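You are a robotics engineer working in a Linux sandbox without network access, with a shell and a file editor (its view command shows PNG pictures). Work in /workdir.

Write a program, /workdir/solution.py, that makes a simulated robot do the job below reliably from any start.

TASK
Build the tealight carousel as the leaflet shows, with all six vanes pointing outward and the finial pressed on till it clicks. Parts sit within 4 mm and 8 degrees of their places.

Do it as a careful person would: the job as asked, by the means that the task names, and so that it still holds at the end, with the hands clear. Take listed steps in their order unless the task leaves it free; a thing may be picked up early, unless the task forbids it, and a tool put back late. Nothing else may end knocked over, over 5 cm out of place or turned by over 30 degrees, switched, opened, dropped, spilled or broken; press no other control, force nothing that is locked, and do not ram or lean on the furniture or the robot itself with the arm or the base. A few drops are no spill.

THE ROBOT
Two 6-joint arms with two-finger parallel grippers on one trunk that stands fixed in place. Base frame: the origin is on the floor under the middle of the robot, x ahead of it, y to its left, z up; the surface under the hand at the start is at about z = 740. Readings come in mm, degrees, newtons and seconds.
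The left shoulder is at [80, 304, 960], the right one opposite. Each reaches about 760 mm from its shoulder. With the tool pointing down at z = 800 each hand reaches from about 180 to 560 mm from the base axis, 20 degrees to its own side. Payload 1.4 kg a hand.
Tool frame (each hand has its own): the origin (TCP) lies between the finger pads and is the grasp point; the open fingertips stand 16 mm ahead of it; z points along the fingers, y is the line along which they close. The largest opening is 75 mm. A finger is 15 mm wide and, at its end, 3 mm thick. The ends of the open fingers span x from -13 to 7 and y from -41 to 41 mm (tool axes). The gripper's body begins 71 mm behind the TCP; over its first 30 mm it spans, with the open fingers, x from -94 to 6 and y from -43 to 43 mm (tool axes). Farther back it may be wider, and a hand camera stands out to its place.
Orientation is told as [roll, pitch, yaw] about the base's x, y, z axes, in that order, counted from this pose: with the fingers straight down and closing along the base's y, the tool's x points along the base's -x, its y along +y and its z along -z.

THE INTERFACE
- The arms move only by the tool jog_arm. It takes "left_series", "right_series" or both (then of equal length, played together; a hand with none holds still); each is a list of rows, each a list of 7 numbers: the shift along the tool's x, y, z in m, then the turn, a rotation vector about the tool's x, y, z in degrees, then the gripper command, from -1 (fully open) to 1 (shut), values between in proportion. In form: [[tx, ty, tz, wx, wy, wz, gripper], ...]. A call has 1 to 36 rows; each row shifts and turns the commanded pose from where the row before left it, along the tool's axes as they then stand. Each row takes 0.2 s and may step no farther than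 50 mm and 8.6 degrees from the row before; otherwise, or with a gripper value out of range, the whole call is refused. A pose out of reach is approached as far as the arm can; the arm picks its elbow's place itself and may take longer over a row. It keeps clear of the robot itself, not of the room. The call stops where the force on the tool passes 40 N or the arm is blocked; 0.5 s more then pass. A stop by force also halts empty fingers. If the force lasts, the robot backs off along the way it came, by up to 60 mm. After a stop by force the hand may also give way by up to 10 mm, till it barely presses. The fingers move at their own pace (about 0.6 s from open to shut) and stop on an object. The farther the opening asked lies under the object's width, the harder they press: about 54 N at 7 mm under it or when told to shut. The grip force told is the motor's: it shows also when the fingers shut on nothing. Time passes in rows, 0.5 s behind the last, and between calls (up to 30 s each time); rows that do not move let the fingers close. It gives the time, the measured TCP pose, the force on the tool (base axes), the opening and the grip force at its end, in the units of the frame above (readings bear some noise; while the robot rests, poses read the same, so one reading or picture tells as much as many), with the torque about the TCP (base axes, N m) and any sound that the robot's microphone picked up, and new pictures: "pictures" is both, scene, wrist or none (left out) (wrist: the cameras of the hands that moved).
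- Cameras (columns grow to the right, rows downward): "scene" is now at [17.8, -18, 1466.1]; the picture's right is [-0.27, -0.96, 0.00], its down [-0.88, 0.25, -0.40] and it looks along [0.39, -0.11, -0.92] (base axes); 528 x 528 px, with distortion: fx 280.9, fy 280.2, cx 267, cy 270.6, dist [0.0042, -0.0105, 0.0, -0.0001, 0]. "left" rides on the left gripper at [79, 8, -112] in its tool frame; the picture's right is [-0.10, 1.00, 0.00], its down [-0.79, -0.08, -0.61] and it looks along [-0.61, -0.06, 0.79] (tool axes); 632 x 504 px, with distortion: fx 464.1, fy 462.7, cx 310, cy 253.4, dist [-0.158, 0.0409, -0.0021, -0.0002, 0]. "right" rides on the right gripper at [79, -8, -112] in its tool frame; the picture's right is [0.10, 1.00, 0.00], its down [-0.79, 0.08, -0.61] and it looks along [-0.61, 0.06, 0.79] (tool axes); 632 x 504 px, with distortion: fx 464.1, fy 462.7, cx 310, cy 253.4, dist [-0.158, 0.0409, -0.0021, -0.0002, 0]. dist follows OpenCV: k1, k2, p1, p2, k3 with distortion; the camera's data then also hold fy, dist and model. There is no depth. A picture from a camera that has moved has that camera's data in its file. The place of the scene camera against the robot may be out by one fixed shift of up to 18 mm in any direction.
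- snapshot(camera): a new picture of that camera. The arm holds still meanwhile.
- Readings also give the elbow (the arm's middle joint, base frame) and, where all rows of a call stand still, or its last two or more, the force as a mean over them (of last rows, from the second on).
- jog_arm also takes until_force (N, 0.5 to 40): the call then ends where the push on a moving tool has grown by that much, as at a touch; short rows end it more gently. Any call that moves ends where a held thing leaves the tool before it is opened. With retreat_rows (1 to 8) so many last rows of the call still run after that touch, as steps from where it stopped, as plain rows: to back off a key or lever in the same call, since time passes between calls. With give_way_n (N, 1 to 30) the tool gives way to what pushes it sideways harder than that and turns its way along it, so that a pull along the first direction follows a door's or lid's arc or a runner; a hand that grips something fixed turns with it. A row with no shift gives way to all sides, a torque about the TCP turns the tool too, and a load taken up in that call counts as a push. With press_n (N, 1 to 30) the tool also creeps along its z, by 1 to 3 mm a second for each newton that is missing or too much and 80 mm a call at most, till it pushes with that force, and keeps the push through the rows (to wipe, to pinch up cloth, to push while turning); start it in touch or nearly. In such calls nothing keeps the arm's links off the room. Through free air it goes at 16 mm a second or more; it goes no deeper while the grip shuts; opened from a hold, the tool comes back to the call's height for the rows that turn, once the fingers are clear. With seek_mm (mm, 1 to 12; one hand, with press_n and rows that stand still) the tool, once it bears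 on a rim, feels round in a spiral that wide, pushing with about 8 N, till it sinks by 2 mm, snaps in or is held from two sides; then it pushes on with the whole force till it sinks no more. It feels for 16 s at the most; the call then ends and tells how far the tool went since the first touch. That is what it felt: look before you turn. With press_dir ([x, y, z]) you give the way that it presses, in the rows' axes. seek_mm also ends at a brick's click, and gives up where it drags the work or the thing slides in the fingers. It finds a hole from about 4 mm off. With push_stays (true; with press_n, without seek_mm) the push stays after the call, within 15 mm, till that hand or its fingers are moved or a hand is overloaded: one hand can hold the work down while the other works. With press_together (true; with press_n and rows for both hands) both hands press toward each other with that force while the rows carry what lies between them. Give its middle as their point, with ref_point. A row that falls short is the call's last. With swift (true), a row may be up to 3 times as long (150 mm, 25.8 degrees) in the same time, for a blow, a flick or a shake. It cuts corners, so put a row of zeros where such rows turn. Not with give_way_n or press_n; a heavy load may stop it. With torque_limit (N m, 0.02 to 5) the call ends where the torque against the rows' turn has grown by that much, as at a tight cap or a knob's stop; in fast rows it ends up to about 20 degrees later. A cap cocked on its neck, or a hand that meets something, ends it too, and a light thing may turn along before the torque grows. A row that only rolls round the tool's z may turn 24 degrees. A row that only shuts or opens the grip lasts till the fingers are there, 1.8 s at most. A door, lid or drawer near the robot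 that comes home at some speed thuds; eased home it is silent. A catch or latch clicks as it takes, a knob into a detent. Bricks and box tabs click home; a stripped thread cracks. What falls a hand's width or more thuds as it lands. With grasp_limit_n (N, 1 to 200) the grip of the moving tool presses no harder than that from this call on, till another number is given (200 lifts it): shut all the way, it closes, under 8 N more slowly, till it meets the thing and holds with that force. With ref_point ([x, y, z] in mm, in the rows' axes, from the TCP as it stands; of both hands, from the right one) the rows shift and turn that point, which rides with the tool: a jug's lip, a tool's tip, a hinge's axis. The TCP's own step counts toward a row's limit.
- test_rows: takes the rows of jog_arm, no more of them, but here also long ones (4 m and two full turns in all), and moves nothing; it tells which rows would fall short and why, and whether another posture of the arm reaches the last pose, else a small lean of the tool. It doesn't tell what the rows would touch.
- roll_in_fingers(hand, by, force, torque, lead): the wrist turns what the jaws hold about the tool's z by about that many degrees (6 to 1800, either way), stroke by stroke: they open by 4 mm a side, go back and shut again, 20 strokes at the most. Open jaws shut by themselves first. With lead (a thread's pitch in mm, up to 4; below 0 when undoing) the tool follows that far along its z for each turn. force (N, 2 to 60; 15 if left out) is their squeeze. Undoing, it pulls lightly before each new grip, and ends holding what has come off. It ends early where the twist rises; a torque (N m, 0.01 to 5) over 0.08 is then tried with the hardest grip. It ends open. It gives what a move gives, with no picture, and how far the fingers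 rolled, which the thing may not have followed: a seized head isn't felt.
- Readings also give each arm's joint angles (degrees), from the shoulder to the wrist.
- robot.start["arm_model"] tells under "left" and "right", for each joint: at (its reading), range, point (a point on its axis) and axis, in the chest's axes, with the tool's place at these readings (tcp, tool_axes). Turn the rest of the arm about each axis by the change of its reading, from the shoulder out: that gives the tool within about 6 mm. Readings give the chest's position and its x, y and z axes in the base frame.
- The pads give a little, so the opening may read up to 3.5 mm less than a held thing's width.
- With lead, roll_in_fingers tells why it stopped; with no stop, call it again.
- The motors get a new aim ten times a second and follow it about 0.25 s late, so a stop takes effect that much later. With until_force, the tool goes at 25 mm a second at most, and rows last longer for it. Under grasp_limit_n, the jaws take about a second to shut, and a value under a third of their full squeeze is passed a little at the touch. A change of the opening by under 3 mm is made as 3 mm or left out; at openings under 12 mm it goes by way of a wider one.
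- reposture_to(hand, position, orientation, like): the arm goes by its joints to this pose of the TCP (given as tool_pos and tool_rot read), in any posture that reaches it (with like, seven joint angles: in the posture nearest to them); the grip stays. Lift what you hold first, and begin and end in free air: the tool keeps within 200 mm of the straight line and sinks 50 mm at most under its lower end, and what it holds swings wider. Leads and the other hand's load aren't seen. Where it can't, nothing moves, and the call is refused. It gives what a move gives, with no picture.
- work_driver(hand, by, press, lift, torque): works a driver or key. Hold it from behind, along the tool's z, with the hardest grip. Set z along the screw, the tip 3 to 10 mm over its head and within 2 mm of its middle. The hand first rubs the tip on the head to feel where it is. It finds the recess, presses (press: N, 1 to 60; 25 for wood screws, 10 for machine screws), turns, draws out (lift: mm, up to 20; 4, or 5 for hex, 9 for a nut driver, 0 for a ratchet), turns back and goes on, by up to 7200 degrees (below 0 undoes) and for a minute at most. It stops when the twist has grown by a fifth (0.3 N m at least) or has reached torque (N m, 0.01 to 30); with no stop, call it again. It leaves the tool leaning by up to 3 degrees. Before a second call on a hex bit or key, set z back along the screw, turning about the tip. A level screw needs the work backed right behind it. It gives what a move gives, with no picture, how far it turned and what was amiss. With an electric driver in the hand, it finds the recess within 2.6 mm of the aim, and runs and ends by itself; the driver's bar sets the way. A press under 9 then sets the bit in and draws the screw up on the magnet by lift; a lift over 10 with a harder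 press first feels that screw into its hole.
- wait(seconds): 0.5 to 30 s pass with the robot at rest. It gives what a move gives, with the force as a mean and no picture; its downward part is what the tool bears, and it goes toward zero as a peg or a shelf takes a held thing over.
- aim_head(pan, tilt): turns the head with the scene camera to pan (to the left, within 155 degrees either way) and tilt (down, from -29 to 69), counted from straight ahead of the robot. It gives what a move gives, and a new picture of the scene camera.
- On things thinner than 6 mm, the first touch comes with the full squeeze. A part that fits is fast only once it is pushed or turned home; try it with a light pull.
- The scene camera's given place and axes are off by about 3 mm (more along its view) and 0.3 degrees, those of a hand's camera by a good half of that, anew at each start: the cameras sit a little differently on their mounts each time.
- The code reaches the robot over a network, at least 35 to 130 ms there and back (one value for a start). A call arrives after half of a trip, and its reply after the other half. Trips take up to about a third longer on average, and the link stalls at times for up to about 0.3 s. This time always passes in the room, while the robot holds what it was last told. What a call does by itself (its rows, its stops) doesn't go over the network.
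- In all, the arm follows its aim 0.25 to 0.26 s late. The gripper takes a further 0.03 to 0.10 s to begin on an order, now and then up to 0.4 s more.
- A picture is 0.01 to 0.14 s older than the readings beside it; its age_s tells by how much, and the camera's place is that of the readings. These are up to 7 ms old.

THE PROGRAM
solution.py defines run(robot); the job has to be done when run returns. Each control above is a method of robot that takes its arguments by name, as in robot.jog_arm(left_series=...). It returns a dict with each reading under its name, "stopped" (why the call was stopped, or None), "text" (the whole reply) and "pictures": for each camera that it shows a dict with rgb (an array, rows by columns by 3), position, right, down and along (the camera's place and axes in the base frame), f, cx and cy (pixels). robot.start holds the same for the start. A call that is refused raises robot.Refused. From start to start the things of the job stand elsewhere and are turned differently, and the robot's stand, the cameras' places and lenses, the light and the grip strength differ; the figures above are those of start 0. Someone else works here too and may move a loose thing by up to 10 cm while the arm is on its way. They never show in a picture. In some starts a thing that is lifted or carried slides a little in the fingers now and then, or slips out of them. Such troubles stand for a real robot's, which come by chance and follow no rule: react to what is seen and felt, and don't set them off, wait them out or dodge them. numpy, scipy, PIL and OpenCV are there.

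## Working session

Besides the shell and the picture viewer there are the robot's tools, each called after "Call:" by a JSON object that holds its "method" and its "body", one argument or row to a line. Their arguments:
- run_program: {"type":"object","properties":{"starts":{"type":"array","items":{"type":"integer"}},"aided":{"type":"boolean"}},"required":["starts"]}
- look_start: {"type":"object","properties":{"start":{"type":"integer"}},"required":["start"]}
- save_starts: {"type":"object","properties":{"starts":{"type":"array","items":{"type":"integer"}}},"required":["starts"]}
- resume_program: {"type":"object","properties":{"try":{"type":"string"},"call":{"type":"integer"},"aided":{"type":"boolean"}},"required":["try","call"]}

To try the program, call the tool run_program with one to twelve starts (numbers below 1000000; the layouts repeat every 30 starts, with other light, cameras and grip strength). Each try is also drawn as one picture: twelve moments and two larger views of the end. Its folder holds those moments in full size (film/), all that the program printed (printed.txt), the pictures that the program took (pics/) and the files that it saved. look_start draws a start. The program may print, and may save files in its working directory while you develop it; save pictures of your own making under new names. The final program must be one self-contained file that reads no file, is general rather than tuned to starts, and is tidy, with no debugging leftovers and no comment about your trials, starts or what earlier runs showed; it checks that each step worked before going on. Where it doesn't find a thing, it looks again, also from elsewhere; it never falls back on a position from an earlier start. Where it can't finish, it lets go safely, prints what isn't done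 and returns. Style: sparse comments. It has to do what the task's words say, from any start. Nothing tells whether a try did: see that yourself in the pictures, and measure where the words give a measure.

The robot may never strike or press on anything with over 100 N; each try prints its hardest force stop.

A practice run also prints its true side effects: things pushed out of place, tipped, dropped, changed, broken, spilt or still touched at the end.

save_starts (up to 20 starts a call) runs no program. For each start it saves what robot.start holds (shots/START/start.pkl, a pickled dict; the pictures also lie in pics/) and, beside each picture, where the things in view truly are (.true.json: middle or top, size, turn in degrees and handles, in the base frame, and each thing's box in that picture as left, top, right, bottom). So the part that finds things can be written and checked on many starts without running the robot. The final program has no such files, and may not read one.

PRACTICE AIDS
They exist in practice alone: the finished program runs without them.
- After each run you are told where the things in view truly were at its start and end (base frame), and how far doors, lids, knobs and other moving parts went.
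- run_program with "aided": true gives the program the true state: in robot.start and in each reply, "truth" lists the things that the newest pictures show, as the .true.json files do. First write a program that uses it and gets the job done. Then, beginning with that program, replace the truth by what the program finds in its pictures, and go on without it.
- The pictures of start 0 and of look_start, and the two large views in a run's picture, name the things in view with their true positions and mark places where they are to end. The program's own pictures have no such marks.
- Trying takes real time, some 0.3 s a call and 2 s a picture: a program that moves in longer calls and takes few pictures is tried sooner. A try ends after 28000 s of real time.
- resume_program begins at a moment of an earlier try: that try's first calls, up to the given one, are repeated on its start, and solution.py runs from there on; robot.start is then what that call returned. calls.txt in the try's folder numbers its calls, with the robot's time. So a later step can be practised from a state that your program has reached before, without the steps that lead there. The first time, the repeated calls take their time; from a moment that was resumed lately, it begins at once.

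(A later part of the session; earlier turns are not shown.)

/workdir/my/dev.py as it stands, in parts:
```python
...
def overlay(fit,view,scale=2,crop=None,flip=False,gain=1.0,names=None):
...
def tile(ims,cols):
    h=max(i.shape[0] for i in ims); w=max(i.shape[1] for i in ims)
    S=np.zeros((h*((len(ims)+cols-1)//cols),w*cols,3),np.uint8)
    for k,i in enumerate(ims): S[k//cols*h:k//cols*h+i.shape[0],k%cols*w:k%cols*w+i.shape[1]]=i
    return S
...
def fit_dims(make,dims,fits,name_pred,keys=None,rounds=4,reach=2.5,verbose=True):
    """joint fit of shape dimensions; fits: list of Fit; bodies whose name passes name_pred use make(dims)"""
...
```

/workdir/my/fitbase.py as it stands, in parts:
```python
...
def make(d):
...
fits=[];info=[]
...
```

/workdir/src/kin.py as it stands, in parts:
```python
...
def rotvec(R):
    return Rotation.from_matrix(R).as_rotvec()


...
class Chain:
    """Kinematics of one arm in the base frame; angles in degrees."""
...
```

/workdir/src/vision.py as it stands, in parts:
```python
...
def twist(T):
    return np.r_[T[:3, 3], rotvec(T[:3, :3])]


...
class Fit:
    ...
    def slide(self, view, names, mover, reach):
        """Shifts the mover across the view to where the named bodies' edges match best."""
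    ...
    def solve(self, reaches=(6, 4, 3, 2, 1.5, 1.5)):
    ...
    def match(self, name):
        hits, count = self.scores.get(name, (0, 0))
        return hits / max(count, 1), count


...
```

View /workdir/my/a.png

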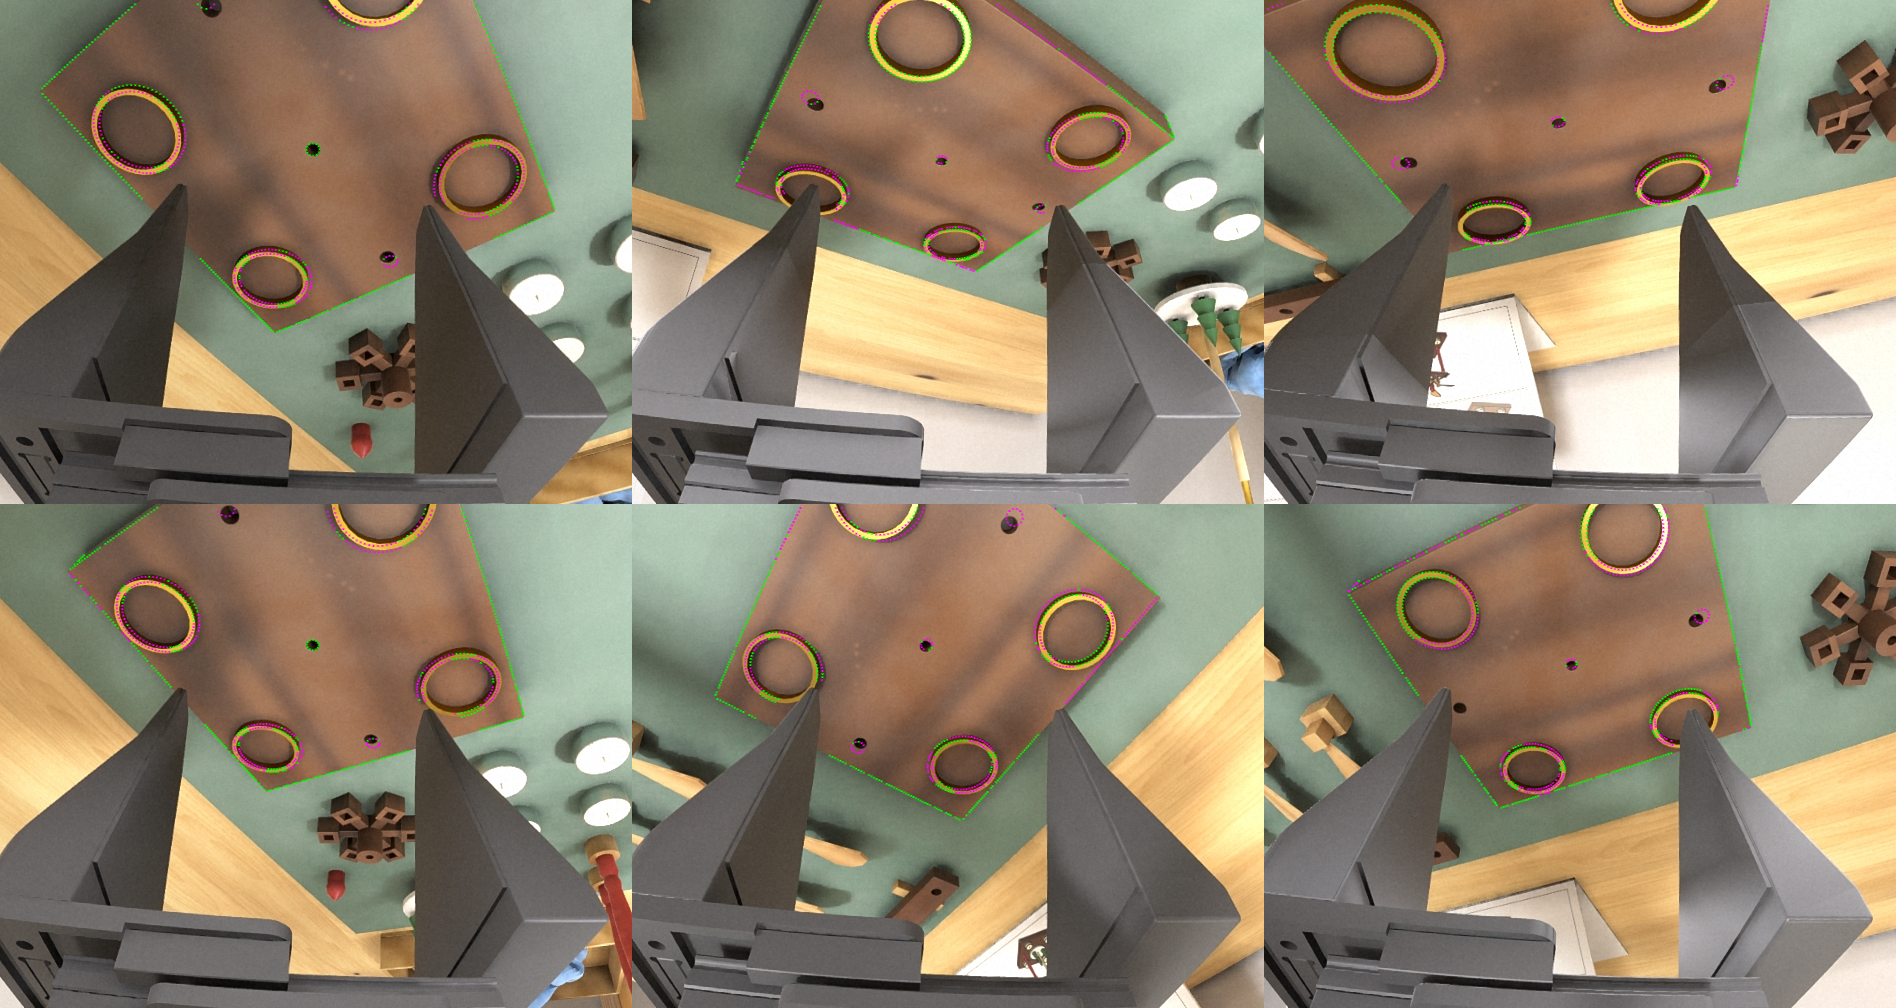

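```bash
cd /workdir; cat > my/fitbase2.py <<'E'
__name__='x'
exec(open('/workdir/my/fitbase.py').read())
D.update(py=80,rx=65,ry=55,ri=20,ro=23)
for f in fits:
    f.shapes['base']=make(D); f.slide(f.views[0],['base'],['hand'],60); f.solve((20,15,10,8,6,4))
sel=[fits[k] for k,i in enumerate(info) if i[1]=='base']
D=fit_dims(make,D,sel,lambda n:True,keys=['rx','ry','py','top'],reach=4,rounds=3)
D=fit_dims(make,D,sel,lambda n:True,reach=3,rounds=3)
D=fit_dims(make,D,sel,lambda n:True,reach=1.5,rounds=3)
out=[]
for f,i in zip(fits,info):
    f.shapes['base']=make(D); f.solve((4,3,2,1.5,1.5,1.5))
    T=i[5]; H=f.poses['hand']; out.append((i[0],i[1],i[3],{k:v for k,v in i[4].items() if k!='pictures'},T,H,i[6]))
    if i[1]=='base' or i[0]=='004_start2': print(i[0][-1],i[1],'%.2f'%f.match('base')[0],H[:3,3]-T[:3,3],np.degrees(rotvec(H[:3,:3]@T[:3,:3].T)),np.round(np.array(i[4]['right_joint angles'])[Chain.JOINTS]).astype(int))
pickle.dump(out,open(W+'my/poses004.pkl','wb'))
for run in ['004_start0','004_start2']:
    M=np.array([twist(i[6]) for i in info if i[0]==run]); print('mount',M.mean(0)*[1,1,1,57.3,57.3,57.3],M.std(0)*[1,1,1,57,57,57])
E
time python3 my/fitbase2.py
```

```text
rx=65.28(0.02) ry=55.30(0.01) py=80.13(0.04) top=27.61(0.03)
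h=20.08(2.36) top=25.53(2.36) rx=65.35(0.02) ry=55.46(0.02) ri=20.06(0.02) ro=23.00(0.01) rc=3.23(0.05) rp=4.12(0.04) py=80.12(0.05)
h=19.65(2.36) top=25.01(2.36) rx=65.33(0.02) ry=55.52(0.02) ri=20.03(0.02) ro=23.02(0.02) rc=3.22(0.07) rp=4.11(0.05) py=80.09(0.06)
0 base 0.51 [-1.4   3.49 -0.93] [-1.36 -1.4  -0.6 ] [ 15  43  71  66  90 -40]
0 base 0.64 [-1.67  1.23  0.88] [-0.09 -0.73 -0.26] [  4  13 111  39  79 -26]
0 base 0.63 [ 0.36  1.38 -0.59] [ 0.38 -1.53 -0.51] [ 12  16 114  26  90  26]
0 base 0.59 [ 0.21  1.37 -0.01] [ 0.15 -0.31 -0.54] [ 11  28  89  54  85 -48]
0 base 0.58 [ 7.04  2.02 -1.64] [-0.07  0.11 -0.26] [10 42 64 77 86 68]
0 base 0.67 [ 1.16 -2.81 -2.29] [ 1.64 -1.06 -0.94] [13 31 78 69 89 36]
0 base 0.63 [-0.49 -0.6  -2.05] [ 0.93 -0.88  0.01] [11 25 96 48 88  2]
0 base 0.61 [ 1.13 -0.04 -0.74] [ 1.25 -1.53 -0.47] [ 19  26  96  49 101  54]
0 base 0.65 [ 0.07  0.69 -0.63] [ 0.84 -1.43 -0.4 ] [ 15  15 114  32  95  46]
0 base 0.56 [ 1.96  0.97 -1.33] [ 0.38 -0.55 -0.05] [13 38 74 66 91  9]
0 base 0.63 [-1.86 -0.8   0.44] [ 0.86 -0.65 -0.37] [ 19  14 112  37  98   4]
0 base 0.59 [ 2.87  0.91 -0.93] [ 0.52 -1.18 -0.43] [ 22  24 100  46 106  83]
0 base 0.62 [-1.1   0.3  -2.13] [ 1.24 -1.18 -0.04] [ 17  24 104  36  96  -4]
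0 base 0.56 [-0.4   6.15 -2.9 ] [-1.01 -1.78 -0.49] [ 13  44  61  77  90 -14]
0 base 0.67 [-1.5   2.2  -3.22] [ 0.36 -1.34 -0.48] [18 20 97 54 97 10]
0 base 0.69 [-1.79  3.6  -2.02] [ 0.43 -1.23 -0.15] [ 18  13 116  30  97  17]
2 stair 0.49 [ 1.98 -2.51  3.1 ] [2.73 0.43 0.43] [14 29 87 65 89 14]
2 stair 0.49 [ 1.02 -2.83  2.15] [ 3.19 -0.67 -0.02] [15 29 87 66 90 15]
2 stair 0.50 [ 3.6  -2.08  3.25] [2.91 0.18 0.31] [16 30 87 66 92 16]
2 stair 0.50 [ 4.42 -2.7   1.9 ] [3.28 0.31 0.55] [16 30 88 67 93 17]
2 stair 0.47 [ 1.16 -1.89  1.91] [ 3.04 -0.9  -0.34] [17 31 88 69 94 18]
2 stair 0.52 [ 0.2  -0.99  1.63] [ 2.88 -0.94 -0.37] [17 31 88 69 94 18]
2 stair 0.49 [-0.58 -0.73  1.42] [ 2.75 -0.81 -0.12] [16 31 88 68 93 18]
2 stair 0.48 [ 1.73 -0.34  1.46] [2.45 0.23 0.65] [16 31 88 67 92 16]
2 stair 0.48 [0.19 0.37 2.05] [2.1  0.   0.25] [15 31 87 66 91 15]
2 stair 0.51 [ 1.61 -0.97  2.57] [2.61 0.72 0.7 ] [14 30 86 65 90 14]
2 stair 0.53 [-2.09 -2.77  0.91] [ 3.45 -0.73  0.03] [14 30 85 64 89 13]
2 stair 0.57 [-0.94  2.48 -0.18] [ 1.68 -0.41 -0.69] [13 29 84 62 87 12]
2 stair 0.55 [-0.86  2.08  0.25] [ 1.72 -0.37 -0.49] [12 28 84 61 86 11]
2 stair 0.57 [ 3.01 -1.3   1.37] [ 2.36  0.71 -0.18] [12 28 84 61 86 11]
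2 stair 0.59 [ 3.39 -1.37  1.88] [ 2.33  0.58 -0.3 ] [13 28 84 62 87 11]
2 stair 0.60 [-0.01  1.04  0.47] [ 1.86 -0.81 -0.94] [13 28 84 63 88 12]
2 stair 0.51 [ 1.47 -3.5   2.56] [ 3.16 -0.24 -0.11] [14 28 85 64 90 14]
2 stair 0.50 [ 1.41 -2.55  2.93] [ 3.   -0.3  -0.07] [15 29 86 65 91 15]
2 base 0.50 [-0.79  4.36  2.09] [ 0.29 -0.42 -1.06] [ 15  43  70  66  90 -40]
2 base 0.61 [-1.67  1.59  2.53] [ 1.49 -0.32  0.01] [  4  13 111  39  78 -26]
2 base 0.65 [-1.38  0.36  1.57] [ 1.71 -0.31  0.02] [ 12  16 114  26  90  26]
2 base 0.49 [-0.24  2.65  2.72] [ 1.25 -0.   -0.36] [ 11  28  89  55  85 -48]
2 base 0.59 [-4.84 -3.55  2.39] [ 3.16 -2.46  0.23] [10 42 63 77 86 68]
2 base 0.57 [ 0.95 -2.29  1.53] [ 2.8  -0.17 -1.08] [12 31 78 69 89 36]
2 base 0.49 [1.22 4.46 1.47] [ 0.78  0.11 -0.32] [11 25 96 48 87  2]
2 base 0.49 [2.2  0.19 2.64] [ 2.1   1.11 -0.37] [ 19  26  96  49 102  54]
2 base 0.47 [-0.35  1.51  2.42] [1.31 0.75 0.18] [ 14  15 114  32  95  46]
2 base 0.61 [3.39 0.13 1.33] [ 2.5   0.57 -0.3 ] [13 38 73 66 90  9]
2 base 0.63 [-1.95  2.14 -0.74] [ 1.68  0.12 -0.41] [ 19  14 112  37  98   4]
2 base 0.58 [1.29 0.88 1.79] [ 1.82  0.9  -0.6 ] [ 22  25  99  47 106  83]
2 base 0.62 [-0.55 -0.38  0.3 ] [2.46 0.57 0.36] [ 17  24 104  36  96  -4]
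2 base 0.58 [ 1.15  1.7  -0.17] [ 2.13 -0.79 -0.86] [ 13  44  61  77  90 -14]
2 base 0.61 [-0.7  -2.08  2.26] [ 2.52  0.96 -0.02] [18 20 97 54 97 10]
2 base 0.64 [-2.58  2.55 -0.57] [1.82 0.13 0.26] [ 18  14 116  30  97  17]
mount [  78.46   -7.33 -111.92  -30.5   -27.67   81.11] [0.28 0.26 0.19 0.04 0.04 0.03]
mount [  79.53   -8.31 -111.86  -30.57  -27.72   81.13] [0.3  0.29 0.21 0.03 0.04 0.02]
real	0m13.969s
user	0m13.306s
sys	0m0.836s
```

```bash
cd /workdir; cat > my/fitbase3.py <<'E'
__name__='x'
exec(open('/workdir/my/fitbase.py').read())
D.update(h=20,top=25.3,py=80,rx=65.3,ry=55.5,ri=20,ro=23,rc=3.2,rp=4.1)
sel=[fits[k] for k,i in enumerate(info) if i[1]=='base']
ims=[]
for f in [sel[1],sel[18]]:
    f.shapes['base']=make(D); f.slide(f.views[0],['base'],['hand'],60); f.solve((20,15,10,8,6,4,3,2,1.5)); ims.append(overlay(f,f.views[0],3,(20,0,610,290)))
cv2.imwrite(W+'my/a.png',tile(ims,1))
E
python3 my/fitbase3.py
```

```text
(no output)
```

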